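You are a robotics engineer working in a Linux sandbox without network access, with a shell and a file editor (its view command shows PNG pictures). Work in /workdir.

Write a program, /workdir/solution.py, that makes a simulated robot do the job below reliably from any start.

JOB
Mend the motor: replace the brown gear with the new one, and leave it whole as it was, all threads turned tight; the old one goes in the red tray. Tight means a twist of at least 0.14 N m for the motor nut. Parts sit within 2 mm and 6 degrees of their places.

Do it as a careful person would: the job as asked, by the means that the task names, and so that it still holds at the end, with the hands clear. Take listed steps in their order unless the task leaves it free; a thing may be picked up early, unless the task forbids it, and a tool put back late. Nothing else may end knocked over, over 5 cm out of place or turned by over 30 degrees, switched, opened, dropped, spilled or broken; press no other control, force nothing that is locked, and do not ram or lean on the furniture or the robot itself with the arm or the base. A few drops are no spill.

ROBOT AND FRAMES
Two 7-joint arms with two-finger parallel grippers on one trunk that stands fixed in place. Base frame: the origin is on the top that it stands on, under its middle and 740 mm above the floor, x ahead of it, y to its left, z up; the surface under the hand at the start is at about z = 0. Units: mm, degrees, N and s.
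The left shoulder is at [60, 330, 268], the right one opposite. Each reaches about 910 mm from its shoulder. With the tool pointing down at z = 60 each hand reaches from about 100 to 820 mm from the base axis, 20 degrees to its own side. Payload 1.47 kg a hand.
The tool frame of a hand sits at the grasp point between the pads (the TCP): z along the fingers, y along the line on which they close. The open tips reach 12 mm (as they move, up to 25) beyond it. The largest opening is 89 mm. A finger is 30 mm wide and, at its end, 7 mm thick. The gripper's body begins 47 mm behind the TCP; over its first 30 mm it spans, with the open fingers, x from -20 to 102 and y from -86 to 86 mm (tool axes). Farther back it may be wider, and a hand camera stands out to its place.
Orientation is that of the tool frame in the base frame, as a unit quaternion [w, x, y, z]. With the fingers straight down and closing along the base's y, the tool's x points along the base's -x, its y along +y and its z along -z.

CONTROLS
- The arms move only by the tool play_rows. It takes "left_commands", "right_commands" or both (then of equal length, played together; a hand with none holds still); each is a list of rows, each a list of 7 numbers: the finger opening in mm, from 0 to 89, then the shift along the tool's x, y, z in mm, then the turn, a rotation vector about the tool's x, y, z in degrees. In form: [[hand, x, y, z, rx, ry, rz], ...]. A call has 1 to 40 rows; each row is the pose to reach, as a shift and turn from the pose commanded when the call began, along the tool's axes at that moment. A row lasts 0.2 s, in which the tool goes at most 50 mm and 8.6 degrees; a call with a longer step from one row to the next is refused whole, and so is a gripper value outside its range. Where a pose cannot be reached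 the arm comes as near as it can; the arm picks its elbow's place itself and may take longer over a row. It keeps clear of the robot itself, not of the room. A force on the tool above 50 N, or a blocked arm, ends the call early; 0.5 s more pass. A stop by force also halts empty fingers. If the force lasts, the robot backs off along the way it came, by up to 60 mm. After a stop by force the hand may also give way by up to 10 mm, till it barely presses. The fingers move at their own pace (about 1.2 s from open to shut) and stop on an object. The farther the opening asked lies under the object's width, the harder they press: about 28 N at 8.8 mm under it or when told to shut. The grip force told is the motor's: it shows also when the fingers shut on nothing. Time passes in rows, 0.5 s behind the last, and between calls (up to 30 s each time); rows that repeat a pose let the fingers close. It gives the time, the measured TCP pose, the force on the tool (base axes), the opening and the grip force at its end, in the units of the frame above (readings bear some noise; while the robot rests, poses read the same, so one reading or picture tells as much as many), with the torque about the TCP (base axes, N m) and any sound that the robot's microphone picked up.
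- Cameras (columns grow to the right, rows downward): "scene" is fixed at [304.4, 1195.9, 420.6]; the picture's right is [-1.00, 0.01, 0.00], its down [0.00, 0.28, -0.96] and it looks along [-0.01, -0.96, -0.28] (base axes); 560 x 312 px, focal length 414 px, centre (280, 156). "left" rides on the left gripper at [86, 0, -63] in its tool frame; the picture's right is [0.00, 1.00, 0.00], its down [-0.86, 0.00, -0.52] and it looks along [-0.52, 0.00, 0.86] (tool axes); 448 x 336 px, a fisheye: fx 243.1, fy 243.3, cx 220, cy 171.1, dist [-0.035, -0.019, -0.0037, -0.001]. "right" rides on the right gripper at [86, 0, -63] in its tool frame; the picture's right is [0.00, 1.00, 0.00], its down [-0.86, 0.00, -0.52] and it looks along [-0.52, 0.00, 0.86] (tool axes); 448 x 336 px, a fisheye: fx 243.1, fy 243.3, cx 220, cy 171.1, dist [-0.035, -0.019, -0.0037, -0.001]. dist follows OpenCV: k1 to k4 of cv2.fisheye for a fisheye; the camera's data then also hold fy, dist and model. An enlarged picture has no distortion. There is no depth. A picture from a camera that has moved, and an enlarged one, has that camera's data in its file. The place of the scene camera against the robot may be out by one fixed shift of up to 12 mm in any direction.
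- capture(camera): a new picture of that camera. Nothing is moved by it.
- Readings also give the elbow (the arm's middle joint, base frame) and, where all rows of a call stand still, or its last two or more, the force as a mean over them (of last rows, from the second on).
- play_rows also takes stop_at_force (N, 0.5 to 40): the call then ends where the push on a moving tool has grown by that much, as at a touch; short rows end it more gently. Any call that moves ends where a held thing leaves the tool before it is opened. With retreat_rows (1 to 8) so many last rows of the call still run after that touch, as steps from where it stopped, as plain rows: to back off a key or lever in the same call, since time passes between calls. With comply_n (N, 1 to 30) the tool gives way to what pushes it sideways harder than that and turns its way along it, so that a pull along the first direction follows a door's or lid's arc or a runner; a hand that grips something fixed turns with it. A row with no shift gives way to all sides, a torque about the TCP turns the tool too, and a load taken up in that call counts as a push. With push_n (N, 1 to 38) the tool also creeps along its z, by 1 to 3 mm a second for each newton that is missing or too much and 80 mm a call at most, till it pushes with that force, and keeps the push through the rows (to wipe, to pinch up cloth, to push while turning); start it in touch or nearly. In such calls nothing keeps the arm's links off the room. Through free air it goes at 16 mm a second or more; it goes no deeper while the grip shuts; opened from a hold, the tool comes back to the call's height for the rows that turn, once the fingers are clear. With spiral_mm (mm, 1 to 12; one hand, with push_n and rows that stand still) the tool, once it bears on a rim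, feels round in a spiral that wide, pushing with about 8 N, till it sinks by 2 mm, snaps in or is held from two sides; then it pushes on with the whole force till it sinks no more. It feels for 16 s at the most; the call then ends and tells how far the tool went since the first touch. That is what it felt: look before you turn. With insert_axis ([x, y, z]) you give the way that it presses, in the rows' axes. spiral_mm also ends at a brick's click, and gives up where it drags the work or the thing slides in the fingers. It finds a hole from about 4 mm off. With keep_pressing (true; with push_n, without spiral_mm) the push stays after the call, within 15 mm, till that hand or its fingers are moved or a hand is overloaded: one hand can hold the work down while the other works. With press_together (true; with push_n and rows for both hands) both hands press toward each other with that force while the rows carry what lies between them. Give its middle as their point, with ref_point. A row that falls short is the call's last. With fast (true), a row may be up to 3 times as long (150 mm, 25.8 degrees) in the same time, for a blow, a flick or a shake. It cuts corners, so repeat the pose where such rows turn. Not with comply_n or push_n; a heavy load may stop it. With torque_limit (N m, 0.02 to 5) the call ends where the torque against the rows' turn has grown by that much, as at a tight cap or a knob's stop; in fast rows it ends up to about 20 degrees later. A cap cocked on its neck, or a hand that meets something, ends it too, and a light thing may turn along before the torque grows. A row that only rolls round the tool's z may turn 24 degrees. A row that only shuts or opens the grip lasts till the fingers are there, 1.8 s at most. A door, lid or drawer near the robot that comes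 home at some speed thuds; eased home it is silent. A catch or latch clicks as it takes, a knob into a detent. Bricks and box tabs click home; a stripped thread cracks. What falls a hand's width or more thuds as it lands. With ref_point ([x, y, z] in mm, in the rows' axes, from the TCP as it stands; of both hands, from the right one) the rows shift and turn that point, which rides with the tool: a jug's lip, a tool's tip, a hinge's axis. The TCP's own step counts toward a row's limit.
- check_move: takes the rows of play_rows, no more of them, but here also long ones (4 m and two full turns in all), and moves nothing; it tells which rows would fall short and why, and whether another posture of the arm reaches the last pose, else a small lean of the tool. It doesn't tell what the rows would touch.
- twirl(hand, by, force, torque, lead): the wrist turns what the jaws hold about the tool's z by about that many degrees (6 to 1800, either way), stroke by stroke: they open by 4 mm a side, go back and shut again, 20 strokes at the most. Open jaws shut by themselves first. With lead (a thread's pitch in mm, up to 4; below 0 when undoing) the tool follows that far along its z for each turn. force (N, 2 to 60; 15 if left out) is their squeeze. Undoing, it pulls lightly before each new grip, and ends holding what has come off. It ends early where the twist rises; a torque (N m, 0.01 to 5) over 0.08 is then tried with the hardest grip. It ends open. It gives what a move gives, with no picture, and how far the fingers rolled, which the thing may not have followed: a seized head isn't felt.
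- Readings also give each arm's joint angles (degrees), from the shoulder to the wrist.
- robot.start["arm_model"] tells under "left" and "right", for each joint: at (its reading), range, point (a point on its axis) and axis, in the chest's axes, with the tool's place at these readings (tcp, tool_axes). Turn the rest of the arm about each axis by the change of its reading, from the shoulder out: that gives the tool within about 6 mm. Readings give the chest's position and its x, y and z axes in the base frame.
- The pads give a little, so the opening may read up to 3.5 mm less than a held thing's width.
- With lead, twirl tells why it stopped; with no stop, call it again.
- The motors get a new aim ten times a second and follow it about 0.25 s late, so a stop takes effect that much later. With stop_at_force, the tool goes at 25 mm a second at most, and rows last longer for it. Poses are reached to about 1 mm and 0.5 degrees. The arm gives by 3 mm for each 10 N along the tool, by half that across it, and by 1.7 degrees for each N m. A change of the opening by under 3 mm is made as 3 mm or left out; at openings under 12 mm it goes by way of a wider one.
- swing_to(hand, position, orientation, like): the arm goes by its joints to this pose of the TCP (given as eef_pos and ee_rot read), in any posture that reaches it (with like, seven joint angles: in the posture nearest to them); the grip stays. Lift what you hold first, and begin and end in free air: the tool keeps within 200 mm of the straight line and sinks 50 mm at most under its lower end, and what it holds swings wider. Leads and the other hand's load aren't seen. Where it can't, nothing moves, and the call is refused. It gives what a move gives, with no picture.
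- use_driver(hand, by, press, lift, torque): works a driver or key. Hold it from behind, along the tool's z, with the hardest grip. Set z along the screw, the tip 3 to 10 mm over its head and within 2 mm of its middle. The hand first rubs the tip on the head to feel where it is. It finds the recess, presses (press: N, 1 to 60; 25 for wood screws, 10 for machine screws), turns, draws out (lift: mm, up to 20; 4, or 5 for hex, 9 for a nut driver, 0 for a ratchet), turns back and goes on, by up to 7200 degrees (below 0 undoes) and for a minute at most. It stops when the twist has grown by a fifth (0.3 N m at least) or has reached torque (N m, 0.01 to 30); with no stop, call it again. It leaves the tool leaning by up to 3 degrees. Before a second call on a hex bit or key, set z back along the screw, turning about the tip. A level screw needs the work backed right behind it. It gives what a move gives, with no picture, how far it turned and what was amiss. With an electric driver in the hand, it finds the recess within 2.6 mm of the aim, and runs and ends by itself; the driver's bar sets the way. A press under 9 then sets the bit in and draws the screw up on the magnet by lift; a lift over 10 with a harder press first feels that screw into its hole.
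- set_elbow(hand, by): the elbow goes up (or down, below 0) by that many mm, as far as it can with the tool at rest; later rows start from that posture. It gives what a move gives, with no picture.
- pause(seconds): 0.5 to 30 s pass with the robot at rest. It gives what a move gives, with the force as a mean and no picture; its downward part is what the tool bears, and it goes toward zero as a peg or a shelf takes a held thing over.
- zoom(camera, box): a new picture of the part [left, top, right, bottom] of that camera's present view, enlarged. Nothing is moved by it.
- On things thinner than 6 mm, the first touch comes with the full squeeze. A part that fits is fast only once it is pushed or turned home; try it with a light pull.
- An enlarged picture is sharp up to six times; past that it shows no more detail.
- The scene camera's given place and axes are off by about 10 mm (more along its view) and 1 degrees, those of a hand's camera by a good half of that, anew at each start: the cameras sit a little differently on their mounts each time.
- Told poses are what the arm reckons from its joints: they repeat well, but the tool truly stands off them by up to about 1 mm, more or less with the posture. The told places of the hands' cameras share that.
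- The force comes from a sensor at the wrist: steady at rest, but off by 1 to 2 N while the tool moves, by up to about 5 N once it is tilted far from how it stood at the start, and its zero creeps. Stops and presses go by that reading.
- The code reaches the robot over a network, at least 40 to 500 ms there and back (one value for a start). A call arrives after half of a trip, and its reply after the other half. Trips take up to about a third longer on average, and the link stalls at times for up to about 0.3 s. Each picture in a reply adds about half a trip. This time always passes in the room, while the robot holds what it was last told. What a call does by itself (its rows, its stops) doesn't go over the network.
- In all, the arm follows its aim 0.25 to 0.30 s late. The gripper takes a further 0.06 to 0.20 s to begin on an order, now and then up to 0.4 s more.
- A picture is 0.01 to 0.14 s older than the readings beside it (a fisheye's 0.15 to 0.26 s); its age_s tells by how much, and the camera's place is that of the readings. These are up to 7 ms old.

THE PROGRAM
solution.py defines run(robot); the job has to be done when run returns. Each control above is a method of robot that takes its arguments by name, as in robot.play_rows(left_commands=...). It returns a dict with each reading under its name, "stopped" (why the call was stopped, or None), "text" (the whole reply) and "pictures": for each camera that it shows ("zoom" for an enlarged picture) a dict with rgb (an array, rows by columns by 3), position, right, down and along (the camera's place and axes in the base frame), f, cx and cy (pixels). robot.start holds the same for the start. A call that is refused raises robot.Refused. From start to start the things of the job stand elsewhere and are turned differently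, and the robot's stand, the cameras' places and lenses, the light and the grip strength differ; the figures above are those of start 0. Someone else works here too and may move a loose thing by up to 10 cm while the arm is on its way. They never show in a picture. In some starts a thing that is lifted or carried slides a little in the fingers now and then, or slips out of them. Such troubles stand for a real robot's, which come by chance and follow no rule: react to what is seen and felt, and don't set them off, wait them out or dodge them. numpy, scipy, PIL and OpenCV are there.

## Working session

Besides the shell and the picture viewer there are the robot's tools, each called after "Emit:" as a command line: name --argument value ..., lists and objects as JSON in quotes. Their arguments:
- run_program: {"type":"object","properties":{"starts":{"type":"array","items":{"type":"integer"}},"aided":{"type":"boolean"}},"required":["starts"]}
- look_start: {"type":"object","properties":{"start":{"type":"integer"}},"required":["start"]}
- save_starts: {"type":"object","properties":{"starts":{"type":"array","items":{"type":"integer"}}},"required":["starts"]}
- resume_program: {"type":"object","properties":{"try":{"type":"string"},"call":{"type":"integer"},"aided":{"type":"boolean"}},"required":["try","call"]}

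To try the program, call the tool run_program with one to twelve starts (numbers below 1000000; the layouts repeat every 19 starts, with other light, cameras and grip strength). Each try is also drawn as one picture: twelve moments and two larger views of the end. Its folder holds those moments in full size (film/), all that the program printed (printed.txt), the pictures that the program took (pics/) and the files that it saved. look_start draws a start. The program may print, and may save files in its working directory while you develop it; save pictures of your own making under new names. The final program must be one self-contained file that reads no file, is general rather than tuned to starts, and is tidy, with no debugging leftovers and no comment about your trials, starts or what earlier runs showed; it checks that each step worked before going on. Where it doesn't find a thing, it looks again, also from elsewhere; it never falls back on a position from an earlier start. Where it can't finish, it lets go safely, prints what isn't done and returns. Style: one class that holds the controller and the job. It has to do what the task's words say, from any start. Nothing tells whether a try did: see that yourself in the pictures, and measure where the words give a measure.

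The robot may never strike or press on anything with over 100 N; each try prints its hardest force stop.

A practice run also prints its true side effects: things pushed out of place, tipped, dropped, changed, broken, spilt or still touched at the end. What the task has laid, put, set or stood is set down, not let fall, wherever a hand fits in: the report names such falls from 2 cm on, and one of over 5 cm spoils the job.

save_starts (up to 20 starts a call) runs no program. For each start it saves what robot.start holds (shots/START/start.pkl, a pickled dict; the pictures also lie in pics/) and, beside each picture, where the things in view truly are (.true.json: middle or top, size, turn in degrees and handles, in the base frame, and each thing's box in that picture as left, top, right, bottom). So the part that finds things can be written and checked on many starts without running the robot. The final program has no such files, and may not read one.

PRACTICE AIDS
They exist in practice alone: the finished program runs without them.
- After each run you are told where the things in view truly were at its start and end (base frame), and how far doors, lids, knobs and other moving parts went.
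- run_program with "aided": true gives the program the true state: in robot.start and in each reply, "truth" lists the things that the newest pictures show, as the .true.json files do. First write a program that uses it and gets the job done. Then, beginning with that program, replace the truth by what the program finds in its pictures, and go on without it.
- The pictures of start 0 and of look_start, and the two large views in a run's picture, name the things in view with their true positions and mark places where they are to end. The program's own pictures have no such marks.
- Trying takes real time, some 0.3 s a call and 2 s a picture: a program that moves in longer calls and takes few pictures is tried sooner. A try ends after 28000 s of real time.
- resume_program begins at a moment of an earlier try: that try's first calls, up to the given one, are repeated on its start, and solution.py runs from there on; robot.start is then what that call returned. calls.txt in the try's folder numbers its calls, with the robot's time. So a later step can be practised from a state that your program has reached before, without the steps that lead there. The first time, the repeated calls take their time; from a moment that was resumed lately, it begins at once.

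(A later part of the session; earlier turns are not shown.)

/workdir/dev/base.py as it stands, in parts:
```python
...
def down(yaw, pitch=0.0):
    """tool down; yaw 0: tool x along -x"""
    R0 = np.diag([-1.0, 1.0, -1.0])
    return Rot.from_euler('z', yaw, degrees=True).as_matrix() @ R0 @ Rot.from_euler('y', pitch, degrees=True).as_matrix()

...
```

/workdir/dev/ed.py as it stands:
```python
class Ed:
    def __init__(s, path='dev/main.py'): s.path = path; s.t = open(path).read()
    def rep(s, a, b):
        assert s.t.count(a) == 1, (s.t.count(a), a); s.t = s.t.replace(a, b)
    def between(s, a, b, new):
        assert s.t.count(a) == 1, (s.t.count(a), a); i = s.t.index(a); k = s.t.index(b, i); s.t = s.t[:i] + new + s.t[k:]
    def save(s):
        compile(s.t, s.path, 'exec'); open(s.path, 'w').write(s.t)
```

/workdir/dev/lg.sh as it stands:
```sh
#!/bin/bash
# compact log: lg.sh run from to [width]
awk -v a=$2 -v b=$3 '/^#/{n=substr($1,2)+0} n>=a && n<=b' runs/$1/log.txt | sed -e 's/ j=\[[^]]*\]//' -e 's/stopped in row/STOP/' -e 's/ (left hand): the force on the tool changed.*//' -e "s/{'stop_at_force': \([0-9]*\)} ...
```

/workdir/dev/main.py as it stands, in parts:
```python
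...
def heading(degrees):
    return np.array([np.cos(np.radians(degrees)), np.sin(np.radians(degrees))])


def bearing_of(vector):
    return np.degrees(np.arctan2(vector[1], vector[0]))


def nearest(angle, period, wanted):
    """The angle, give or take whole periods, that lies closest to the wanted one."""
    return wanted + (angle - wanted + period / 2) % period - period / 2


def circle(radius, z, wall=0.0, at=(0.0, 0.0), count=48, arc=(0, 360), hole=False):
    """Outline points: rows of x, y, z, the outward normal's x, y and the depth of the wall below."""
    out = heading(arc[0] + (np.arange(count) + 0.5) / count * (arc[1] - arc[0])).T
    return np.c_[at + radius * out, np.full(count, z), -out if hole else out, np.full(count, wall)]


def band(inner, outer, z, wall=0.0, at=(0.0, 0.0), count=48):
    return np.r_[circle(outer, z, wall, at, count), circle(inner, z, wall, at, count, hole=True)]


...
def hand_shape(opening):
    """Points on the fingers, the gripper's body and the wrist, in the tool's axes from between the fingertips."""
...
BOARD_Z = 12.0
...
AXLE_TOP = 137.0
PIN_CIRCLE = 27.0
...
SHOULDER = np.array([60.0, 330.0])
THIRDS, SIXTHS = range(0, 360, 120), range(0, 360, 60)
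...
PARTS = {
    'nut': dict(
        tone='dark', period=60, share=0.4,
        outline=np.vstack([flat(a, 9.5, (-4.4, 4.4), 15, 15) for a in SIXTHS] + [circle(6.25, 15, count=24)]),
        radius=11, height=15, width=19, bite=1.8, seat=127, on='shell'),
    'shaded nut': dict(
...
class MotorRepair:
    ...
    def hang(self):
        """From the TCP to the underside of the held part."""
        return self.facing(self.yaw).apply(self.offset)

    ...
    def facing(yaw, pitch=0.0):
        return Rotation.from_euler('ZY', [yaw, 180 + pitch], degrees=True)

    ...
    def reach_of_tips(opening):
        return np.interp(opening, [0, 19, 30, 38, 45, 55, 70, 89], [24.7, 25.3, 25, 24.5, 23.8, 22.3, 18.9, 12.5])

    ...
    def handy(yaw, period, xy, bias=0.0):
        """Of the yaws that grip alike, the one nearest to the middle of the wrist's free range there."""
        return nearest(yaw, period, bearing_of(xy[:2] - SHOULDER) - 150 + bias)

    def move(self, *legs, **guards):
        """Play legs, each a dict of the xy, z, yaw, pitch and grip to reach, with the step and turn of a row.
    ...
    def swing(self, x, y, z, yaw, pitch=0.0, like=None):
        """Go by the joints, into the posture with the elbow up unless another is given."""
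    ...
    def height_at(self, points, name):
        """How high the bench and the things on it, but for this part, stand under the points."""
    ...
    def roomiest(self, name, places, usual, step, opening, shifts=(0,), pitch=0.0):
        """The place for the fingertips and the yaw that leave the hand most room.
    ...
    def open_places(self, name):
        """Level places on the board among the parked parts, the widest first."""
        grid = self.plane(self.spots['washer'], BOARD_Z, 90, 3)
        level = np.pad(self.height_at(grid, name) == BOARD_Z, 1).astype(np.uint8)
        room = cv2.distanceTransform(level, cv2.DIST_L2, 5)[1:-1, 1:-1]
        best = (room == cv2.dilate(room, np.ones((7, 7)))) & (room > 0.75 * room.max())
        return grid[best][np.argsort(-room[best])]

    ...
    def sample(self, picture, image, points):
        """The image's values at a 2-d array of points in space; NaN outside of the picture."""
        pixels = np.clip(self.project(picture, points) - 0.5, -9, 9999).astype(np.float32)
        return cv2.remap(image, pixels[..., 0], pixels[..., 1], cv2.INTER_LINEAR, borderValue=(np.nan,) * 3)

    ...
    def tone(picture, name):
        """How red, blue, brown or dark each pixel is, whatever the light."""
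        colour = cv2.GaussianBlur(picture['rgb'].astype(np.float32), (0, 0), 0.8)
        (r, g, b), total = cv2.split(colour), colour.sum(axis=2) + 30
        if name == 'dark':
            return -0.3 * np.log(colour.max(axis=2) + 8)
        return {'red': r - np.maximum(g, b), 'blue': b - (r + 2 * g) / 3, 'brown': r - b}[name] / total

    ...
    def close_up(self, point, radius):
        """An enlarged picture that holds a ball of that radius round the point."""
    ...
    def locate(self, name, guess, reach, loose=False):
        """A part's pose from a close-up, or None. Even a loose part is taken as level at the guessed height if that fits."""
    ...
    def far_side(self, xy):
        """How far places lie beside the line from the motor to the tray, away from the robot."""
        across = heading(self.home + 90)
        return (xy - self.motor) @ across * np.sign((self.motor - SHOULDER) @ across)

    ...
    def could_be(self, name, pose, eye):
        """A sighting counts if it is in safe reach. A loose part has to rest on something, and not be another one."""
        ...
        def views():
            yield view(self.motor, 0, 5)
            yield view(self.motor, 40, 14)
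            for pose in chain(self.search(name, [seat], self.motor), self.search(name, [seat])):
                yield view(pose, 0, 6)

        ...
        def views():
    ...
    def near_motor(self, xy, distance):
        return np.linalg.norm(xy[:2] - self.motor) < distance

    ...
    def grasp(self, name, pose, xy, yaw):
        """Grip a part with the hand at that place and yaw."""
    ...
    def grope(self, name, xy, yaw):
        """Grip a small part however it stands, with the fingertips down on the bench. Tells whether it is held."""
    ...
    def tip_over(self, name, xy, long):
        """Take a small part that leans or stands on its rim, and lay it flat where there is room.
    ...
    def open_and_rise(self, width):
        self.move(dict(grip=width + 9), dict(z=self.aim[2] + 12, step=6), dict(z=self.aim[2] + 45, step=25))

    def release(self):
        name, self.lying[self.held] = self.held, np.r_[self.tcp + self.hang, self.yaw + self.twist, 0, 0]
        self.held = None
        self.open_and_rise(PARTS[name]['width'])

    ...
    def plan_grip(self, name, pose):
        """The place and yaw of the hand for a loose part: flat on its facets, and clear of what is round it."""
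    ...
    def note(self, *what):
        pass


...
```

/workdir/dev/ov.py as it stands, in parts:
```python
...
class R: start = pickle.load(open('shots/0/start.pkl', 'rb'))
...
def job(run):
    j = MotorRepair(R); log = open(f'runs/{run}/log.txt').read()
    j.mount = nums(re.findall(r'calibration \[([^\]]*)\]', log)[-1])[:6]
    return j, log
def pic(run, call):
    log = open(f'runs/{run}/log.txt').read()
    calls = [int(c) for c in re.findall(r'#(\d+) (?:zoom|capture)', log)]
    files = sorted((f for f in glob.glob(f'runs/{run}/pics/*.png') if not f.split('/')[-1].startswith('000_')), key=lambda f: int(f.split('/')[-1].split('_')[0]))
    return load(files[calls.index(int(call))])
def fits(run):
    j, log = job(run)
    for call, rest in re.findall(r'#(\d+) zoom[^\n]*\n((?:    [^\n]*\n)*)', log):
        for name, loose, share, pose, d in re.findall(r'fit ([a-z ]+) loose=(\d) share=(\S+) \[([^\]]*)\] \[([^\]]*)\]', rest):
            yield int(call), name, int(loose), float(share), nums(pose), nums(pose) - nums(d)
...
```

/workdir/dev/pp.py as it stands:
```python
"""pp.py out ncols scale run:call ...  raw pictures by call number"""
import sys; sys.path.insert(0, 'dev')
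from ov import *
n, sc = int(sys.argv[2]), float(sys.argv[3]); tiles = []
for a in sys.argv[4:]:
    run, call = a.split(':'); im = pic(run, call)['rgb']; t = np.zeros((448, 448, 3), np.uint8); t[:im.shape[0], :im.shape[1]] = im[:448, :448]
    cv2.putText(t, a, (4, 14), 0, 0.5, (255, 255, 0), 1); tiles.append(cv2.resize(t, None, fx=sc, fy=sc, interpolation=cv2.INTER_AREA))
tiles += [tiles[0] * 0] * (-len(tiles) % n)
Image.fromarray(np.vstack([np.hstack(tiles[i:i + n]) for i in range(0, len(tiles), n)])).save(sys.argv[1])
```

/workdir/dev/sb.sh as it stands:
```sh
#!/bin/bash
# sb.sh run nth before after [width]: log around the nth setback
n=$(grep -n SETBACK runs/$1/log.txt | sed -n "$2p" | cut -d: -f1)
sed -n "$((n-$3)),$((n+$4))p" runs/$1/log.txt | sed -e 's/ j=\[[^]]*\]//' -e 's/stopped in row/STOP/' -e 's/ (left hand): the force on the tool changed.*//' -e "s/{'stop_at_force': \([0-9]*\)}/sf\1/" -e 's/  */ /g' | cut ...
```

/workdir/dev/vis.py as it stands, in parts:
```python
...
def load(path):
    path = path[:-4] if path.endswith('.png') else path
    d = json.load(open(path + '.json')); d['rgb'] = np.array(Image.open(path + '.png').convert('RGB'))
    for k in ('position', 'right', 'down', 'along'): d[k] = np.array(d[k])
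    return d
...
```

```bash
cd /workdir && dev/sb.sh 028_start2 2 1 100 150 | grep -v -E 'swin|loose=0' | grep -E -B3 -A1 'SETBACK|axle|washer \[' | cut -c1-150 | head -70
```

```text
#78 t=205.7 play p=[447.7, 297.6, 53.8] y=-111.2 F=[-0.1, 0.0, -0.5] Mz=-0.01 w=32.0 
 SETBACK the washer slipped out of the fingers
#79 t=209.0 play p=[337.1, 244.2, 176.9] y=-111.2 F=[0.2, 0.2, -0.3] Mz=-0.02 w=32.0 
#80 zoom red axle washer [360.0, 257.0, 15.0] y-131.0 t0
 fit washer loose=1 share=0.06 [ 344.46 256.21 29.55 -133.61 -6.59 3.38] [ 7.15 12.06 17.55 0. -6.59 3.38]
#81 t=211.0 play p=[336.7, 244.0, 240.3] y=-111.2 F=[0.5, 0.1, -0.2] Mz=-0.01 w=32.0 
#83 t=214.7 play p=[309.8, 215.3, 339.8] y=-133.5 F=[0.4, -0.2, -0.2] Mz=0.0 w=88.4 
#84 zoom 
 search washer [337.31 244.15] [ 1. 360.71 257.35 12. ]
#85 zoom 
--
#91 t=225.7 play sf5 p=[360.1, 257.6, 37.4] y=-111.2 F=[0.4, -0.1, -0.2] Mz=0.0 w=36.0 
#92 t=227.4 play p=[360.0, 257.6, 37.3] y=-111.2 F=[0.5, -0.2, -0.3] Mz=0.0 w=0.0 
#93 t=229.9 play p=[360.8, 257.3, 83.5] y=-111.2 F=[0.3, 0.2, 0.0] Mz=-0.01 w=32.0 
 SETBACK the washer could not be gripped
#94 t=232.5 play p=[360.3, 257.8, 177.3] y=-111.2 F=[0.3, -0.1, -0.6] Mz=-0.01 w=32.0 
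#95 zoom red axle washer [394.0, 348.0, 15.0] y-137.0 t0
 fit washer loose=1 share=0.00 [ 360.5 262.01 12. -133.61 0. 0. ] [0. 4.2 0. 0. 0. 0. ]
#96 t=234.4 play p=[360.6, 258.3, 240.2] y=-111.2 F=[0.3, -0.1, -0.6] Mz=-0.01 w=32.0 
#98 t=237.8 play p=[332.7, 229.0, 340.1] y=-133.4 F=[0.2, 0.0, -0.2] Mz=-0.01 w=88.8 
#99 zoom 
 search washer [360.5 257.81] [ 1. 394.1 347.81 12. ]
#100 zoom 
--
#109 t=257.6 play sf3 p=[447.9, 297.7, 38.1] y=-111.0 F=[0.4, -0.1, 0.2] Mz=0.0 w=23.2 STOP 9
#110 t=259.9 play p=[448.0, 297.7, 83.4] y=-111.0 F=[0.3, 0.0, -0.3] Mz=-0.01 w=32.4 
#111 t=262.1 play p=[447.8, 297.5, 125.1] y=-111.0 F=[0.0, -0.2, -0.3] Mz=-0.01 w=32.4 
#112 zoom red axle washer [448.0, 298.0, 15.0] y-133.0 t0
 fit washer loose=1 share=0.88 [ 448.25 298.2 11.21 -133.61 -0.24 0.16] [ 0.25 0.24 -0.79 0. -0.24 0.16]
--
 fit shell loose=1 share=1.00 [ 359.27 268.94 12.05 -134.81 -0.05 -0.05] [-0.29 -0.37 0.05 0.23 -0.05 -0.05]
#128 t=294.1 play p=[360.1, 269.1, 240.9] y=-118.5 F=[-0.1, -0.1, 0.0] Mz=-0.01 w=51.6 
#130 t=297.5 play p=[339.1, 246.9, 330.2] y=-133.8 F=[0.4, 0.0, -0.8] Mz=0.01 w=88.8 
#131 zoom gear [220.0, 164.0, 81.0] y-135.0 t0; gear [253.0, 197.0, 81.0] y-135.0 t0; blue gear retainer [222.0, 195.0, 94.0] y-135.0 t0; axle bearing
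#132 t=300.6 play p=[213.9, 167.6, 181.6] y=-118.7 F=[0.4, 0.1, -0.5] Mz=-0.01 w=88.8 
--
 DROP ('bearing', np.True_) row 5/17
#142 t=329.2 play p=[421.8, 331.3, 54.5] y=-118.7 F=[0.0, 0.2, -0.1] Mz=0.0 w=0.0 
#143 t=330.9 play p=[421.7, 331.3, 54.4] y=-118.7 F=[0.1, 0.2, -0.1] Mz=0.0 w=36.0 
 SETBACK the bearing slipped out of the fingers
#144 t=334.3 play p=[324.4, 261.1, 176.9] y=-118.7 F=[0.4, -0.1, -0.6] Mz=-0.01 w=36.0 
--
 fit bearing loose=1 share=0.00 [ 331.03 268.21 12. -133.61 0. 0. ] [6.6 7.2 0. 0. 0. 0. ]
#146 t=336.2 play p=[324.3, 261.5, 239.8] y=-118.6 F=[0.2, -0.1, -0.8] Mz=0.0 w=36.0 
#148 t=339.6 play p=[296.8, 231.9, 339.9] y=-133.7 F=[0.4, 0.0, -0.3] Mz=0.0 w=88.8 
#149 zoom axle bearing [258.0, 277.0, 23.0] y-118.0 t32
 search bearing [324.43 261.01] [ 0.94 258.43 278.41 12. ] [ 0.4 230.23 174.61 105. ] [ 0.38 226.63 221.41 125. ] [ 0.38 238.03 182.41 125. ]
```

```bash
cd /workdir && dev/lg.sh 028_start2 149 215 130 | grep -v -E 'swin|loose=0' | head -64; rm -f /tmp/m.png; python3 dev/pp.py /tmp/m.png 3 1 028_start4:125 028_start6:167 028_start2:149 028_start2:150
```

```text
#149 zoom axle bearing [258.0, 277.0, 23.0] y-118.0 t32
 search bearing [324.43 261.01] [ 0.94 258.43 278.41 12. ] [ 0.4 230.23 174.61 105. ] [ 0.38 226.63 221.41 125. ] [ 0.38 238.03 18
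#150 zoom 
 fit bearing loose=1 share=1.00 [ 259.13 281.62 17.79 -133.61 18.75 2.28] [ 0.7 3.21 5.79 0. 18.75 2.28]
#151 t=343.4 play p=[258.7, 281.8, 176.8] y=-118.6 F=[0.2, 0.3, -0.3] Mz=-0.01 w=36.8 
#152 zoom 
 fit bearing loose=1 share=1.00 [ 259.48 276.37 18.48 -133.61 -19.22 -0.84] [ 0.35 -5.25 0.69 0. -37.97 -3.13]
#153 t=346.8 play p=[259.2, 276.0, 85.2] y=-132.6 F=[0.2, -0.2, -0.3] Mz=0.0 w=42.8 
#154 t=349.6 play sf4 p=[260.2, 275.9, 49.8] y=-132.6 F=[-0.1, -0.6, 1.2] Mz=0.01 w=42.8 STOP 9
#155 t=350.7 play p=[260.0, 276.1, 52.1] y=-132.6 F=[0.2, 0.1, -0.2] Mz=0.0 w=42.8 
#156 t=352.4 play p=[260.1, 276.1, 52.1] y=-132.6 F=[0.2, 0.1, -0.3] Mz=0.0 w=0.0 
#157 t=355.0 play p=[259.2, 276.3, 96.6] y=-132.6 F=[0.2, 0.2, -0.6] Mz=-0.01 w=36.8 
#158 t=356.7 play p=[259.5, 276.6, 239.9] y=-132.5 F=[0.3, 0.2, -0.3] Mz=-0.02 w=36.8 
#160 t=360.1 play p=[338.8, 247.4, 330.2] y=-133.5 F=[0.1, 0.0, -0.6] Mz=-0.01 w=88.8 
#161 zoom axle bearing [260.0, 276.0, 16.0] y-120.0 t0
 newcomers [ 144.89 261.31 275.11 -177.37]
#162 t=365.1 play p=[261.3, 275.0, 177.1] y=-88.5 F=[0.1, 0.0, -0.1] Mz=-0.01 w=37.2 
#163 zoom 
 fit bearing loose=1 share=1.00 [ 260. 276.6 11.57 -133.61 0.14 -0.12] [-1.31 1.49 -0.43 0. 0.14 -0.12]
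#164 t=367.2 play p=[259.7, 276.9, 177.1] y=-88.5 F=[0.6, 0.2, -0.3] Mz=0.0 w=37.2 
#165 zoom 
 fit bearing loose=1 share=1.00 [ 259.9 276.81 11.44 -133.61 0.02 -0.13] [-0.08 0.06 -0.56 0. 0.02 -0.13]
#166 t=371.0 play p=[260.0, 276.9, 50.4] y=-88.7 F=[-0.2, 0.4, 3.1] Mz=-0.04 w=37.6 
#167 t=372.3 play sf5 p=[260.0, 277.0, 50.3] y=-88.7 F=[-0.5, 1.0, 1.6] Mz=-0.04 w=37.6 STOP 2
#168 t=374.2 play p=[259.7, 277.1, 95.1] y=-88.5 F=[0.5, 0.0, -0.4] Mz=-0.01 w=37.2 
 SETBACK the bearing could not be gripped
#169 t=376.7 play p=[259.7, 276.9, 177.2] y=-88.5 F=[0.3, -0.1, -0.5] Mz=0.0 w=37.2 
#170 zoom 
 fit bearing loose=1 share=1.00 [ 259.86 276.8 11.53 -133.61 0.07 -0.13] [-0. -0.24 -0.47 0. 0.07 -0.13]
#171 t=378.8 play p=[259.7, 276.9, 177.2] y=-88.5 F=[0.3, -0.1, -0.5] Mz=0.0 w=37.2 
#172 zoom 
 fit bearing loose=1 share=1.00 [ 259.86 276.79 11.51 -133.61 0.07 -0.08] [ 0.02 -0.19 -0.49 0. 0.07 -0.08]
#173 t=382.2 play p=[259.2, 276.9, 50.5] y=-88.7 F=[-0.5, 1.1, 2.8] Mz=-0.03 w=37.6 
#174 t=383.5 play sf5 p=[259.4, 276.9, 50.6] y=-88.7 F=[-0.2, 0.9, 0.9] Mz=-0.03 w=37.2 STOP 2
#175 t=385.4 play p=[259.4, 276.8, 95.9] y=-88.7 F=[0.0, 0.0, -0.4] Mz=-0.01 w=37.2 
 SETBACK the bearing could not be gripped
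#176 t=388.0 play p=[260.0, 277.1, 176.1] y=-118.5 F=[0.3, 0.1, -0.3] Mz=-0.01 w=37.2 
#177 zoom motor parts board [373.0, 291.0, 10.0] y-135.0 t0
 fit bearing loose=1 share=1.00 [ 259.92 276.74 11.63 -133.61 -0.05 -0.09] [ 0.08 -0.24 -0.37 0. -0.05 -0.09]
#178 t=390.3 play p=[260.1, 277.1, 176.1] y=-118.5 F=[0.3, 0.1, -0.4] Mz=-0.01 w=37.2 
#179 zoom 
 fit bearing loose=1 share=1.00 [ 260. 276.82 11.95 -133.61 0.09 -0.17] [ 0.02 -0.06 -0.05 0. 0.09 -0.17]
#180 t=393.8 play p=[260.4, 277.2, 50.5] y=-118.6 F=[-0.2, 0.3, 3.4] Mz=0.01 w=37.6 
#181 t=395.2 play sf5 p=[260.3, 277.2, 50.5] y=-118.5 F=[0.1, 0.4, 0.5] Mz=-0.01 w=37.2 STOP 2
#182 t=397.1 play p=[259.9, 277.1, 95.5] y=-118.5 F=[0.0, 0.3, -0.8] Mz=-0.01 w=37.2 
 SETBACK the bearing could not be gripped
#183 t=400.1 play p=[260.3, 276.9, 176.7] y=-58.6 F=[0.1, -0.4, -0.4] Mz=-0.01 w=37.2 
#184 zoom 
 fit bearing loose=1 share=1.00 [ 259.88 276.78 11.66 -133.61 0.22 -0.07] [-0.11 -0.05 -0.34 0. 0.22 -0.07]
#185 t=403.1 play p=[259.8, 277.3, 176.6] y=-148.6 F=[0.2, -0.2, -0.6] Mz=-0.01 w=37.2 
#186 zoom 
 fit bearing loose=1 share=1.00 [ 259.95 276.62 11.47 -133.61 -0.09 -0.22] [ 0.16 -0.24 -0.53 0. -0.09 -0.22]
#187 t=409.1 play p=[256.2, 283.7, 50.2] y=-58.4 F=[-0.6, 0.8, 3.7] Mz=-0.02 w=37.6 
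#188 t=410.4 play sf5 p=[256.3, 283.5, 50.2] y=-58.4 F=[-0.5, 0.6, 2.0] Mz=-0.03 w=37.2 STOP 2
#189 t=412.3 play p=[255.6, 283.8, 95.4] y=-58.4 F=[0.3, -0.3, -0.7] Mz=-0.01 w=37.2 
 SETBACK the bearing could not be gripped
#190 t=415.4 play p=[260.3, 276.9, 177.1] y=-148.5 F=[0.1, -0.3, -0.5] Mz=0.0 w=37.2 
#191 zoom 
 fit bearing loose=1 share=1.00 [ 260.03 276.82 11.26 -133.61 -0.09 -0.08] [-0.08 0.07 -0.74 0. -0.09 -0.08]
#192 t=417.8 play p=[260.3, 276.9, 177.1] y=-148.5 F=[0.1, -0.3, -0.5] Mz=-0.01 w=37.2 
#193 zoom 
 fit bearing loose=1 share=1.00 [ 260.03 276.82 11.32 -133.61 0.04 -0.13] [-0.24 -0.17 -0.68 0. 0.04 -0.13]
#194 t=421.2 play p=[266.7, 281.4, 49.4] y=-148.5 F=[0.3, -0.3, -0.4] Mz=-0.01 w=37.2 
#195 t=422.7 play sf5 p=[266.9, 281.5, 37.7] y=-148.5 F=[0.3, 0.0, 0.0] Mz=-0.01 w=37.2 
```

View /tmp/m.png

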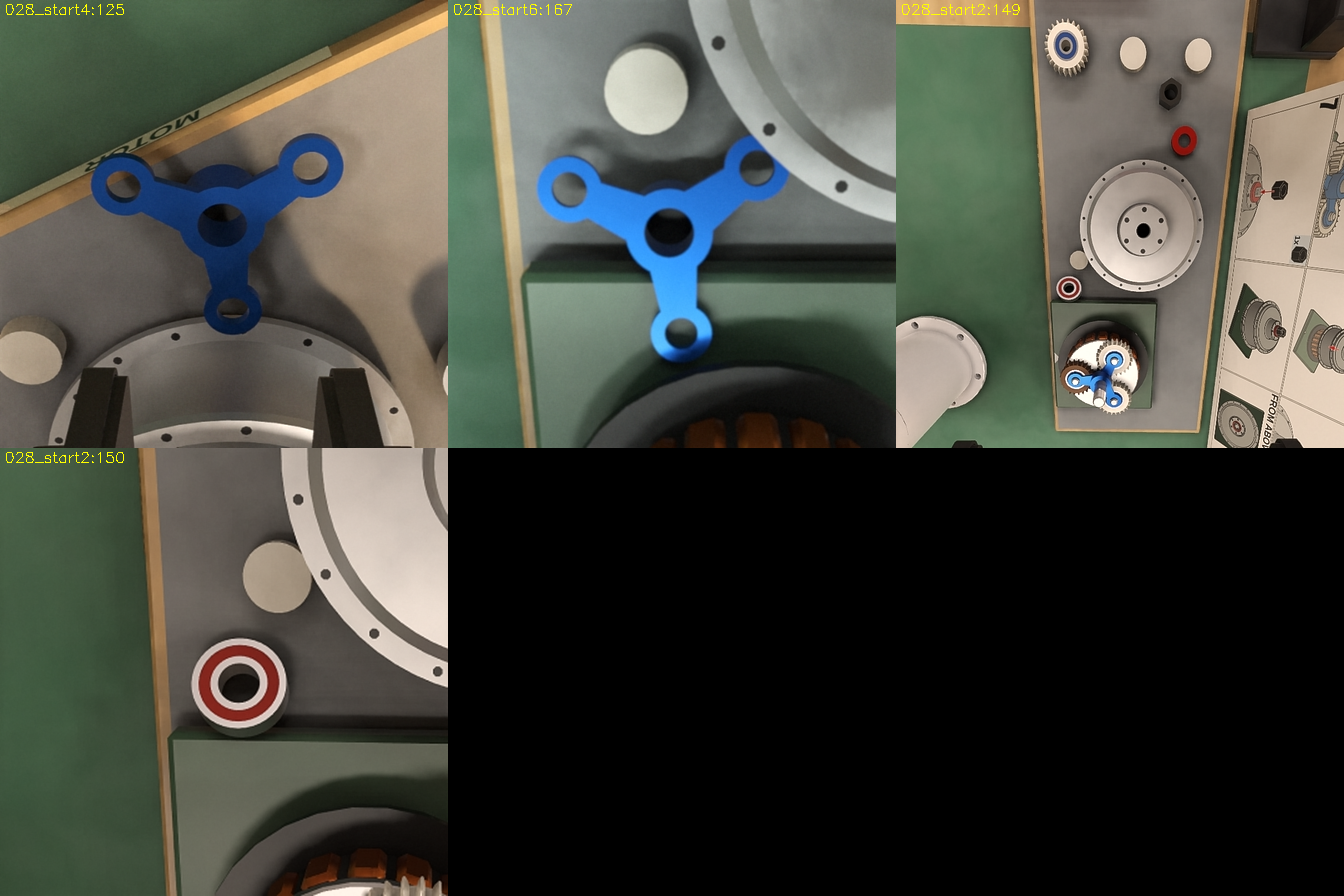

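```bash
cd /workdir && dev/sb.sh 028_start0 3 7 3 170; grep -h -E 'DROP' -A14 runs/028_start{0,2,4,5,6,7}/log.txt | grep -E 'DROP|zoom .*t[0-9]+' | cut -c1-170 | sed 's/np\.//'; python3 - <<'E'
import pickle, numpy as np
s=pickle.load(open('/workdir/shots/0/start.pkl','rb'))
m=s['arm_model']['right']
print(m.keys() if isinstance(m,dict) else type(m))
for k,v in m.items(): print(k, v)
E
ls dev
```

```text
#254 zoom motor nut [224.0, 241.0, 161.0] y53.0 t0
 fit shell loose=0 share=1.00 [ 226.91 259.62 44. -134.41 0. 0. ] [-0.03 -0.1 0. 0.49 0. 0. ]
#255 zoom 
 fit nut loose=0 share=0.68 [ 224.14 241.58 154.3 -127.39 0. 0. ] [-0.42 0.62 0. 0.27 0. 0. ]
 fit shaded nut loose=0 share=0.64 [ 224.16 241.63 154.3 -127.22 0. 0. ] [-0.4 0.67 0. 0.44 0. 0. ]
 fit nut loose=1 share=0.68 [ 224.1 241.36 154.03 -127.43 0.56 0.1 ] [-0.46 0.4 -0.27 0.23 0.56 0.1 ]
 offset [ 8.49 -0.49 27.5 ] [ 7.93 0. 27.5 ] 0.27
 SETBACK the nut has shifted in the fingers
#256 t=520.6 play p=[456.5, 407.4, 55.4] y=-133.5 F=[0.5, 0.2, -0.3] Mz=0.01 w=19.2 
#257 t=523.2 play sf3 p=[456.8, 407.8, 39.8] y=-133.5 F=[0.4, 0.1, 0.3] Mz=0.0 w=19.2 STOP 9
#258 t=525.4 play p=[455.7, 407.6, 84.5] y=-133.5 F=[0.4, 0.4, -0.3] Mz=0.0 w=28.3 
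    DROP ('nut', True_) row 7/15
#48 zoom red axle washer [227.0, 261.0, 125.0] y-135.0 t0; motor nut [467.0, 415.0, 20.0] y15.0 t0
    DROP ('washer', True_) row 9/17
#69 zoom red axle washer [462.0, 371.0, 15.0] y-146.0 t0
    DROP ('nut', True_) row 4/15
#47 zoom red axle washer [227.0, 190.0, 125.0] y-135.0 t0; motor nut [399.0, 298.0, 20.0] y17.0 t0
    DROP ('washer', True_) row 5/17
#80 zoom red axle washer [360.0, 257.0, 15.0] y-131.0 t0
    DROP ('bearing', True_) row 5/17
#145 zoom motor parts board [373.0, 292.0, 10.0] y-135.0 t0
#149 zoom axle bearing [258.0, 277.0, 23.0] y-118.0 t32
    DROP ('bearing', False_) row 8/19
#200 zoom axle bearing [343.0, 305.0, 73.0] y-106.0 t0
    DROP ('washer', True_) row 10/17
#63 zoom red axle washer [486.0, 406.0, 15.0] y-125.0 t0
    DROP ('retainer', True_) row 11/16
#122 zoom blue gear retainer [367.0, 467.0, 19.0] y-35.0 t180
    DROP ('bearing', True_) row 1/16
#102 zoom axle bearing [298.0, 190.0, 135.0] y-132.0 t2
    DROP ('new gear', False_) row 8/16
#166 zoom gear [406.0, 340.0, 18.0] y-134.0 t0
    DROP ('washer', False_) row 5/15
#262 zoom red axle washer [518.0, 294.0, 15.0] y-128.0 t0
    DROP ('washer', True_) row 3/17
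#65 zoom red axle washer [297.0, 313.0, 103.0] y-125.0 t0
    DROP ('washer', False_) row 11/18
#85 zoom red axle washer [483.0, 405.0, 15.0] y-96.0 t0
    DROP ('shell', True_) row 3/15
#106 zoom motor shell [267.0, 302.0, 119.0] y-131.0 t19
#110 zoom axle bearing [262.0, 296.0, 106.0] y-135.0 t0
#111 zoom blue gear retainer [257.0, 301.0, 94.0] y-134.0 t0
    DROP ('retainer', True_) row 4/16
#160 zoom blue gear retainer [301.0, 376.0, 20.0] y21.0 t172
    DROP ('nut', True_) row 5/15
#47 zoom red axle washer [262.0, 296.0, 125.0] y-135.0 t0; motor nut [453.0, 426.0, 20.0] y14.0 t0; motor parts board [409.0, 397.0, 10.0] y-135.0 t0
    DROP ('bearing', True_) row 9/16
#116 zoom axle bearing [457.0, 437.0, 16.0] y-126.0 t0
    DROP ('brown gear', True_) row 11/17
#155 zoom brown gear [312.0, 646.0, 6.0] y-16.0 t0
    DROP ('washer', False_) row 10/15
#268 zoom red axle washer [415.0, 364.0, 15.0] y61.0 t0
    DROP ('nut', False_) row 14/19
#301 zoom motor nut [412.0, 383.0, 20.0] y168.0 t180
dict_keys(['at', 'range', 'point', 'axis', 'slides', 'tcp', 'tool_axes'])
at [52.41, -0.02, 4.26, 85.96, -0.03, 94.09, -123.33]
range [[-175.0, 175.0], [-116.0, 118.0], [-175.0, 175.0], [-3.0, 181.0], [-175.0, 175.0], [-95.0, 178.0], [-175.0, 175.0]]
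point [[60.0, -330.0, 0.0], [60.0, -330.0, 0.0], [60.0, -330.1, 293.0], [88.8, -286.2, 293.0], [273.5, -5.3, 394.6], [273.5, -5.3, 394.6], [315.3, 58.1, 297.5]]
axis [[0.0, 0.0, 1.0], [-0.7924, 0.61, 0.0], [-0.0002, -0.0002, 1.0], [-0.8355, 0.5495, 0.0], [0.5481, 0.8334, 0.0707], [-0.8355, 0.5495, -0.0005], [0.0, -0.0008, -1.0]]
slides [False, False, False, False, False, False, False]
tcp [315.3, 58.0, 147.7]
tool_axes [[-1.0, 0.0001, 0.0], [0.0001, 1.0, -0.0008], [0.0, -0.0008, -1.0]]
base.py
cal0.py
ctl.py
e1.py
e10.py
e2.py
e3.py
e4.py
e5.py
e6.py
e7.py
e8.py
e9.py
ed.py
eye.py
fuzz.py
geo0.py
hook.py
lg.sh
main.py
main_v1.py
main_v2.py
main_v3.py
main_v4.py
mont.py
mount0.npy
mounts.pkl
ov.py
pp.py
pr.sh
reg.py
reg2.py
sb.sh
t1.py
t2.py
t3.py
t4.py
t5.py
t6.py
vis.py
x1.py
```

```bash
cd /workdir && cat > /tmp/ik.py <<'E'
import pickle, numpy as np
from scipy.spatial.transform import Rotation as R
from scipy.optimize import least_squares
np.set_printoptions(precision=0, suppress=True)
m=pickle.load(open('/workdir/shots/0/start.pkl','rb'))['arm_model']['right']
P,A=np.array(m['point']),np.array(m['axis'])
def fk(q):
    pts=np.vstack([P,m['tcp']]); ax=A.copy(); T=np.array(m['tool_axes']).T
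    for i in range(7):
        r=R.from_rotvec(ax[i]*np.radians(q[i]-m['at'][i])).as_matrix()
        pts[i+1:]=(pts[i+1:]-pts[i])@r.T+pts[i]; ax[i+1:]=ax[i+1:]@r.T; T=r@T
    return pts+[0,0,268],T
lo,hi=np.array(m['range']).T
rng=np.random.default_rng(0)
for pos in ([300,60,430],[300,130,430]):
  for T0 in (np.array([[1,0,0],[0,0,-1],[0,1,0]]).T,):
    for k in range(10):
        q0=np.array(m['at'])+ (rng.normal(size=7)*50 if k else 0); q0=np.clip(q0,lo+1,hi-1)
        def f(q):
            p,T=fk(q); return np.r_[p[-1]-pos, 300*R.from_matrix(T@T0.T).as_rotvec(), 0.01*q[2], 0.002*(p[3,2]-600)]
        r=least_squares(f,q0,bounds=(lo,hi))
        if np.abs(r.fun[:6]).max()<1: p,_=fk(r.x); print(pos, r.x, 'elbow',p[3],'wrist',p[4],p[6])
E
python3 /tmp/ik.py | sort -u
```

```text
[300, 130, 430] [ -40.   62.  112.  122.  175.   -3. -140.] elbow [ 281. -455.  423.] wrist [ 358. -117.  479.] [300. -20. 430.]
[300, 130, 430] [ 140.  -63.  -70.  122. -175.   -3. -152.] elbow [ 287. -455.  415.] wrist [ 367. -117.  466.] [300. -20. 430.]
[300, 130, 430] [ 50. -22.  -0. 139. 118.  47. -38.] elbow [  20. -378.  559.] wrist [ 240. -117.  476.] [300. -20. 430.]
[300, 60, 430] [ 127.  -68.  -65.  129. -175.   -9. -152.] elbow [ 255. -513.  398.] wrist [ 367. -187.  466.] [300. -90. 430.]
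[300, 60, 430] [ 39. -33.  -0. 148. 109.  55. -31.] elbow [ -31. -405.  541.] wrist [ 235. -187.  469.] [300. -90. 430.]
```

```bash
cd /workdir && python3 - <<'E'
import sys; sys.path.insert(0,'dev')
from ed import Ed
e=Ed()
e.rep("turn = leg.get('turn', 23.5 if way < 6 and nod == pitch == 0 else 8.4)", "turn = leg.get('turn', 23.5 if way < abs(roll) / 25 and nod == pitch == 0 else 8.4)")
e.between("    def travel(self, xy, z, yaw=None, **more):\n", "    def height_at(self", '''    def walled(self, xy, reach):
        """Whether tall things may stand within that reach of a place."""
        return self.relief(xy[:2] + circle(reach, 0)[:, :2]).max() > 60

    def travel(self, xy, z, yaw=None, **more):
        """Go to a pose above everything on the way, and come to rest there. Near tall things, feel the way down."""
        yaw = self.yaw if yaw is None else yaw
        turning, tight = abs(yaw - self.yaw) > 35, self.walled(xy, 60)
        level = AXLE_TOP + 12 + (-self.hang[2] if self.held else 25)
        if tight or turning and (self.walled(xy, 90) or self.walled(self.aim, 90)):
            level = 250
        if np.linalg.norm(xy[:2] - self.aim[:2]) < 45 and not self.drifted and not turning:
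            level = min(level, self.aim[2])
        level = max(level, z)
        legs = [dict(z=level, step=30), {}] if self.aim[2] < level - 1 else []
        if self.drifted:
            self.move(*legs, {})
            self.swing(*self.aim, self.yaw, self.pitch, like=list(self.now['left_joint angles']))
            legs = []
        if turning and self.pitch == 0:
            legs.append(dict(yaw=yaw))
        legs.append(dict(xy=xy, z=level, yaw=yaw, pitch=0.0, **more))
        if level > z and not tight:
            legs += [{}, dict(z=z, step=30)]
        if not (self.move(*legs, {}, {}) and (self.aim[2] < z + 1 or self.move(dict(z=z, step=5), {}, stop_at_force=4))):
            self.blocked.append(yaw)
            raise RuntimeError('the arm was stopped on its way')
        self.drifted = np.linalg.norm(self.aim - self.tcp) > 1.8

    def move_right(self, grip, shift=(0, 0, 0), roll=0):
        """Shift the right hand along the base's axes and roll it about its own z."""
        way = Rotation.from_quat(np.roll(self.now['right_ee_rot'], -1)).inv().apply(shift)
        count = int(max(np.linalg.norm(way) / 35, roll / 20)) + 1
        self.now = self.robot.play_rows(right_commands=[[grip, *(s * way).tolist(), 0, 0, s * roll]
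                                                        for s in np.linspace(0, 1, count + 1)[1:].tolist()])

    def clear_right_hand(self):
        self.move_right(20, np.array([300.0, -220.0, 430.0]) - self.now['right_eef_pos'])
        self.handed_over = False

''')
e.rep("""        xy = points[..., :2]
        return np.max(""","""        if self.handed_over:
            towers += [(HANDOVER - [0, 41, 0], 14, HANDOVER[2] + 9), (HANDOVER - [0, 150, 0], 90, HANDOVER[2] + 90)]
        xy = points[..., :2]
        return np.max(""")
e.between("    def roomiest(self", "    def open_places", '''    def roomiest(self, name, grips, step, opening, shifts=(0,), pitch=0.0):
        """The place for the fingertips and the yaw that leave the hand most room; grips are places with their usual yaws.

        Earlier grips are preferred; so are small shifts along the pads and few steps off the usual yaw.
        A pitched hand should not lean toward the shoulder, where the arm folds up.
        """
        options = []
        for (rank, (place, usual)), turn, shift in product(enumerate(grips), range(0, 360, step), shifts):
            yaw = self.handy(usual + turn, 360, place, -25)
            if abs(yaw - self.handy(0, 1, place, -25)) < 166:
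                tips = place + np.r_[shift * heading(yaw + 180), 0]
                points = tips + self.facing(yaw, pitch).apply(hand_shape(opening))
                inward = 0.3 - np.cos(np.radians(yaw - bearing_of(place[:2] - SHOULDER)))
                cost = (np.maximum(self.height_at(points, name) - points[:, 2], 0).sum() + 3 * rank + abs(shift)
                        + abs(yaw - usual) / 20 + 3 * pitch * max(inward, 0)
                        + 30 * sum(abs(nearest(yaw - met, 180, 0)) < 20 for met in self.blocked))
                options.append((cost, tips, yaw))
        return min(options, key=lambda option: option[0])[1:]

''')
e.rep("""        self.blocked = []           # yaws""","""        self.handed_over = False    # whether the right hand holds the retainer
        self.blocked = []           # yaws""")
e.rep("""SHOULDER = np.array([60.0, 330.0])
""","""SHOULDER = np.array([60.0, 330.0])
HANDOVER = np.array([300.0, 130.0, 430.0])  # where both hands can meet, high above everything
""")
e.rep("""        slope = 3 * (self.far_side(xy) - self.far_side(xy[bare]).max() - 22)
        self.relief = NearestNDInterpolator(xy.reshape(-1, 2), np.maximum(heights, slope).ravel())
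""","""        foot = 24 * (np.abs((xy - self.motor) @ np.c_[heading(self.home), heading(self.home + 90)]).max(axis=2) < 68)
        slope = 6 * (self.far_side(xy) - self.far_side(xy[bare]).max() - 22)
        self.relief = NearestNDInterpolator(xy.reshape(-1, 2), np.max([heights, foot, slope], axis=0).ravel())
""")
e.rep("Heights: the board, what stands on it and, to be safe,", "Heights: the board, what stands on it, the motor's foot and, to be safe,")
e.rep("            if len(places) > 50:\n", "            if weights.sum() > 12:\n")
# find_loose
e.between("        small = part['radius'] < 30\n", "        def views():\n            yield view(self.lying[name])", """
        def view(guess):
            ground = self.height_at(guess[:2], name)
            guess[2] = ground if abs(guess[2] - ground) < 3 else guess[2]
            _, yaw = self.plan_grip(name, guess)
            z = max(guess[2] + part['height'] + 75, AXLE_TOP + 40 if self.near_motor(guess, 150) else 125)
            self.travel(guess, z, yaw, grip=part['width'] + 10)
            pose = self.locate(name, guess, 9, loose=True)
            if pose is None or not (self.handed_over or self.could_be(name, pose, self.tcp)):
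                return None
            if name == 'retainer' and pose[2] > ground + 4 and not self.handed_over and self.upturned(pose):
                self.turn_over(pose)
            if part['radius'] < 30 and np.hypot(*pose[4:]) > 15:
                self.tip_over(name, pose[:2], bearing_of(pose[4:]))
                return None
            return pose

""")
e.rep("                if small:\n", "                if name != 'shell':\n")
e.rep("""    def spot_tray(self""", '''    def upturned(self, retainer):
        """Whether the retainer's hub points down: then its rim is not all blue where it would be seen."""
        picture = self.close_up(retainer[:3], 40)
        rim = retainer[:3] + Rotation.from_rotvec([*retainer[4:], 0], degrees=True).apply(circle(9.3, 14)[:, :3])
        blue = self.sample(picture, self.tone(picture, 'blue'), rim[None])
        self.note('upturned', np.sort(blue.ravel())[::4])
        return np.mean(blue < 0.4 * np.percentile(blue, 75)) > 0.1

    def spot_tray(self''')
e.between("    def grasp(self", "    def grope(self", '''    def grasp(self, name, pose, xy, yaw, width=None, bite=None):
        """Grip a part with the hand at that place and yaw; by its usual width and bite unless others are given."""
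        part = PARTS[name]
        width, bite = width or part['width'], bite or part['bite']
        z = pose[2] + bite + self.reach_of_tips(width)
        self.travel(xy, self.aim[2], yaw, grip=width + 12)
        self.move(dict(z=z, step=5), stop_at_force=5)
        if self.aim[2] < z + max(2.5, part['height'] - part['bite'] - 4):
            self.move(dict(grip=0))
        if self.grip > 0 or abs(self.now['left_gripper_width'] - width) > 2.5:
            self.blocked.append(yaw)
            self.open_and_rise(width)
            raise RuntimeError(f'the {name} could not be gripped')
        self.held, self.twist, self.empty, self.blocked = name, pose[3] - yaw, width - 5, []
        self.offset = self.facing(yaw).inv().apply(pose[:3] - self.tcp) * [1, 0, 1]
        if self.handed_over:
            self.move_right(20)
            self.clear_right_hand()

    def turn_over(self, pose):
        """Lift the upturned retainer by an eye. The right hand takes another eye, rolls it over and holds it ready."""
        lean, arms = Rotation.from_rotvec([*pose[4:], 0], degrees=True), pose[3] + np.array(THIRDS)
        eyes = pose[:3] + lean.apply([[*(PIN_CIRCLE * heading(a)), 0] for a in arms])
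        xy, yaw = self.roomiest('retainer', [(eye, self.handy(a, 180, eye)) for eye, a in zip(eyes, arms)], 180, 28)
        first = np.linalg.norm(eyes - xy, axis=1).argmin()
        self.grasp('retainer', pose, xy, yaw, width=16, bite=xy[2] - pose[2] - 3)
        to_eye = self.facing(yaw).inv().apply(eyes[first - 1] + [0, 0, 1.5] - self.tcp)
        yaw = self.handy(yaw - 90 - arms[first - 1], 360, HANDOVER, -25)
        eye = HANDOVER - [0, PIN_CIRCLE, 0]
        self.move(dict(z=240, step=30))
        self.swing(*(eye - self.facing(yaw).apply(to_eye)), yaw)
        self.now = self.robot.swing_to(hand='right', position=(eye - [0, 85, 0]).tolist(),
                                       orientation=[0.5 ** 0.5, -0.5 ** 0.5, 0, 0], like=[45, -25, 0, 142, 115, 50, -35])
        self.move_right(20, eye - [0, 24, 0] - self.now['right_eef_pos'])
        self.move_right(0)
        self.handed_over = self.now['right_gripper_width'] > 1
        if not self.handed_over:
            self.clear_right_hand()
            raise RuntimeError('the retainer could not be handed over')
        self.release()
        self.move_right(0, roll=180)
        self.lying['retainer'] = np.r_[HANDOVER - [0, 0, 1.5], -90, 0, 0]
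        raise RuntimeError('the retainer had to be turned over')

''')
e.rep("self.roomiest(name, [np.r_[xy, BOARD_Z]], usual, 15, opening, (0, 6, -6))", "self.roomiest(name, [(np.r_[xy, BOARD_Z], usual)], 15, opening, (0, 6, -6))")
e.rep("self.roomiest(name, self.open_places(name), self.handy(0, 1, xy, -30), 15, opening, pitch=45)", "self.roomiest(name, [(place, self.home) for place in self.open_places(name)], 15, opening, pitch=45)")
e.rep("        return self.roomiest(name, [pose[:3] + [0, 0, part['bite']]], yaw, step, part['width'] + 12, (0, 8, -8))\n",
"""        parked = np.linalg.norm(pose[:2] - self.spots.get(name, self.tray)[:2]) < 8 and not self.blocked
        return self.roomiest(name, [(pose[:3] + [0, 0, part['bite']], yaw)], step, part['width'] + 12, (0,) if parked else (0, 8, -8))
""")
e.save()
E
python3 - <<'E'
from scipy.spatial.transform import Rotation as R
import numpy as np
print(R.from_quat(np.roll([0.5 ** 0.5, -0.5 ** 0.5, 0, 0],-1)).as_matrix().round(2))
E
cat > /tmp/u.py <<'E'
import sys; sys.path.insert(0, 'dev')
from ov import *
for run, calls in (('028_start4',(125,133)),('028_start6',(167,175)),('027_start6',None),('027_start11',None),('026_start3',None),('026_start4',None),('026_start9',None)):
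    j, log = job(run); j.note = lambda *a: print('   ', *a) if a[0]=='upturned' else None
    for call, name, loose, share, pose, guess in fits(run):
        if name=='retainer' and loose and (call in calls if calls else pose[2]<100 and share>0.3):
            j.close_up = lambda *a: pic(run, call)
            print(run, call, pose, j.upturned(pose))
E
python3 /tmp/u.py
```

```text
[[ 1. -0.  0.]
 [ 0.  0.  1.]
 [-0. -1.  0.]]
    upturned [-0.03 -0.03 -0.03 -0.02 -0.02  0.04  0.11  0.18  0.29  0.31  0.31  0.31]
028_start4 125 [363.39 461.42  23.84 -65.58   0.31   0.04] True
    upturned [-0.03 -0.03 -0.03 -0.02 -0.02  0.04  0.1   0.21  0.29  0.31  0.31  0.31]
028_start4 133 [363.44 461.36  23.89 -65.56   0.34   0.01] True
    upturned [0.06 0.22 0.24 0.25 0.26 0.26 0.28 0.29 0.29 0.3  0.3  0.3 ]
028_start6 167 [ 303.49  369.08   23.59 -128.34   -7.84    5.68] False
    upturned [0.04 0.2  0.25 0.26 0.26 0.27 0.28 0.28 0.29 0.29 0.29 0.3 ]
028_start6 175 [ 303.43  369.21   23.65 -128.26   -8.1     5.24] False
    upturned [0.31 0.31 0.31 0.32 0.32 0.33 0.33 0.33 0.33 0.34 0.34 0.34]
027_start6 114 [ 410.13  474.92   12.04 -104.95    0.31   -0.07] False
    upturned [0.31 0.31 0.32 0.32 0.32 0.33 0.33 0.33 0.33 0.34 0.34 0.34]
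027_start6 158 [ 410.28  475.05   12.38 -104.93    0.33   -0.09] False
    upturned [0.31 0.32 0.32 0.32 0.33 0.33 0.33 0.34 0.34 0.34 0.34 0.34]
027_start11 113 [ 377.39  365.51   12.02 -110.41    0.31    0.21] False
    upturned [0.29 0.29 0.29 0.3  0.31 0.31 0.32 0.32 0.33 0.33 0.33 0.33]
027_start11 157 [ 377.27  365.32   12.32 -110.46    0.26    0.26] False
    upturned [0.32 0.32 0.32 0.32 0.33 0.33 0.33 0.33 0.33 0.33 0.33 0.34]
026_start3 92 [ 382.77  351.7    11.45 -104.47   -0.11    0.22] False
    upturned [0.31 0.32 0.32 0.32 0.32 0.32 0.33 0.33 0.33 0.33 0.33 0.33]
026_start3 125 [ 382.8   351.68   11.75 -104.49    0.06    0.29] False
    upturned [0.31 0.31 0.32 0.32 0.32 0.32 0.32 0.32 0.32 0.33 0.33 0.33]
026_start4 98 [ 412.24  466.69   11.68 -104.61   -0.17   -0.14] False
    upturned [0.31 0.32 0.32 0.32 0.32 0.32 0.32 0.32 0.33 0.33 0.33 0.33]
026_start4 131 [ 412.26  466.82   11.65 -104.53   -0.33   -0.26] False
    upturned [0.36 0.36 0.37 0.37 0.37 0.37 0.37 0.37 0.37 0.38 0.38 0.38]
026_start9 104 [ 384.08  364.08   10.23 -100.84    0.74    0.14] False
    upturned [0.32 0.33 0.34 0.35 0.37 0.37 0.37 0.37 0.38 0.38 0.38 0.39]
026_start9 106 [ 383.48  364.18   12.51 -100.8     0.02    0.05] False
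    upturned [0.33 0.34 0.35 0.36 0.37 0.37 0.38 0.38 0.38 0.38 0.39 0.39]
026_start9 139 [ 383.73  364.1    12.54 -100.82   -0.02    0.02] False
```

```bash
cd /workdir && python3 - <<'E'
import sys; sys.path.insert(0,'dev')
from ed import Ed
e=Ed()
e.rep("apply(circle(9.3, 14)[:, :3])","apply(band(8, 9.8, 14)[:, :3])")
e.rep("np.sort(blue.ravel())[::4])", "np.sort(blue.ravel())[::8])")
e.rep("np.mean(blue < 0.4 * np.percentile(blue, 75)) > 0.1","np.mean(blue < 0.5 * np.percentile(blue, 75)) > 0.05")
e.save()
E
python3 /tmp/u.py | head -22 | cut -c1-110
sed -i "s/^_SEED, _P, _NAMES = .*/_SEED, _P, _NAMES = 1, 0.45, ('nut', 'washer', 'bearing', 'brown gear', 'new gear', 'retainer', 'shell')/" dev/fuzz.py
sed -i 's/ | .\.join(extra)\[:260\])/&/; s/ w={r\[.left_gripper_width.\]} j=/ w={r["left_gripper_width"]}{" R" + str(r["right_eef_pos"]) + str(r["right_gripper_width"]) + str(r["right_wrist_force"]) if "right_commands" in kw or kw.get("hand") == "right" else ""} j=/' dev/hook.py
cat dev/main.py dev/hook.py dev/fuzz.py > solution.py && python3 -c "import solution"
```

```text
    upturned [-0.03 -0.03 -0.03 -0.02  0.    0.05  0.17  0.24  0.3   0.31  0.31  0.31]
028_start4 125 [363.39 461.42  23.84 -65.58   0.31   0.04] True
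    upturned [-0.03 -0.03 -0.02 -0.02 -0.    0.07  0.17  0.22  0.3   0.31  0.31  0.31]
028_start4 133 [363.44 461.36  23.89 -65.56   0.34   0.01] True
    upturned [-0.01  0.15  0.23  0.24  0.25  0.26  0.27  0.28  0.28  0.29  0.29  0.3 ]
028_start6 167 [ 303.49  369.08   23.59 -128.34   -7.84    5.68] True
    upturned [-0.01  0.12  0.24  0.25  0.26  0.27  0.27  0.28  0.28  0.29  0.29  0.3 ]
028_start6 175 [ 303.43  369.21   23.65 -128.26   -8.1     5.24] True
    upturned [0.31 0.31 0.32 0.32 0.32 0.32 0.33 0.33 0.33 0.34 0.34 0.34]
027_start6 114 [ 410.13  474.92   12.04 -104.95    0.31   -0.07] False
    upturned [0.31 0.32 0.32 0.32 0.32 0.32 0.33 0.33 0.33 0.34 0.34 0.34]
027_start6 158 [ 410.28  475.05   12.38 -104.93    0.33   -0.09] False
    upturned [0.31 0.32 0.32 0.32 0.33 0.33 0.33 0.33 0.34 0.34 0.34 0.34]
027_start11 113 [ 377.39  365.51   12.02 -110.41    0.31    0.21] False
    upturned [0.29 0.29 0.3  0.3  0.31 0.31 0.32 0.32 0.32 0.33 0.33 0.33]
027_start11 157 [ 377.27  365.32   12.32 -110.46    0.26    0.26] False
    upturned [0.31 0.32 0.32 0.32 0.33 0.33 0.33 0.33 0.33 0.33 0.33 0.34]
026_start3 92 [ 382.77  351.7    11.45 -104.47   -0.11    0.22] False
    upturned [0.31 0.32 0.32 0.32 0.32 0.32 0.33 0.33 0.33 0.33 0.33 0.33]
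026_start3 125 [ 382.8   351.68   11.75 -104.49    0.06    0.29] False
    upturned [0.31 0.32 0.32 0.32 0.32 0.32 0.32 0.32 0.32 0.33 0.33 0.33]
026_start4 98 [ 412.24  466.69   11.68 -104.61   -0.17   -0.14] False
```

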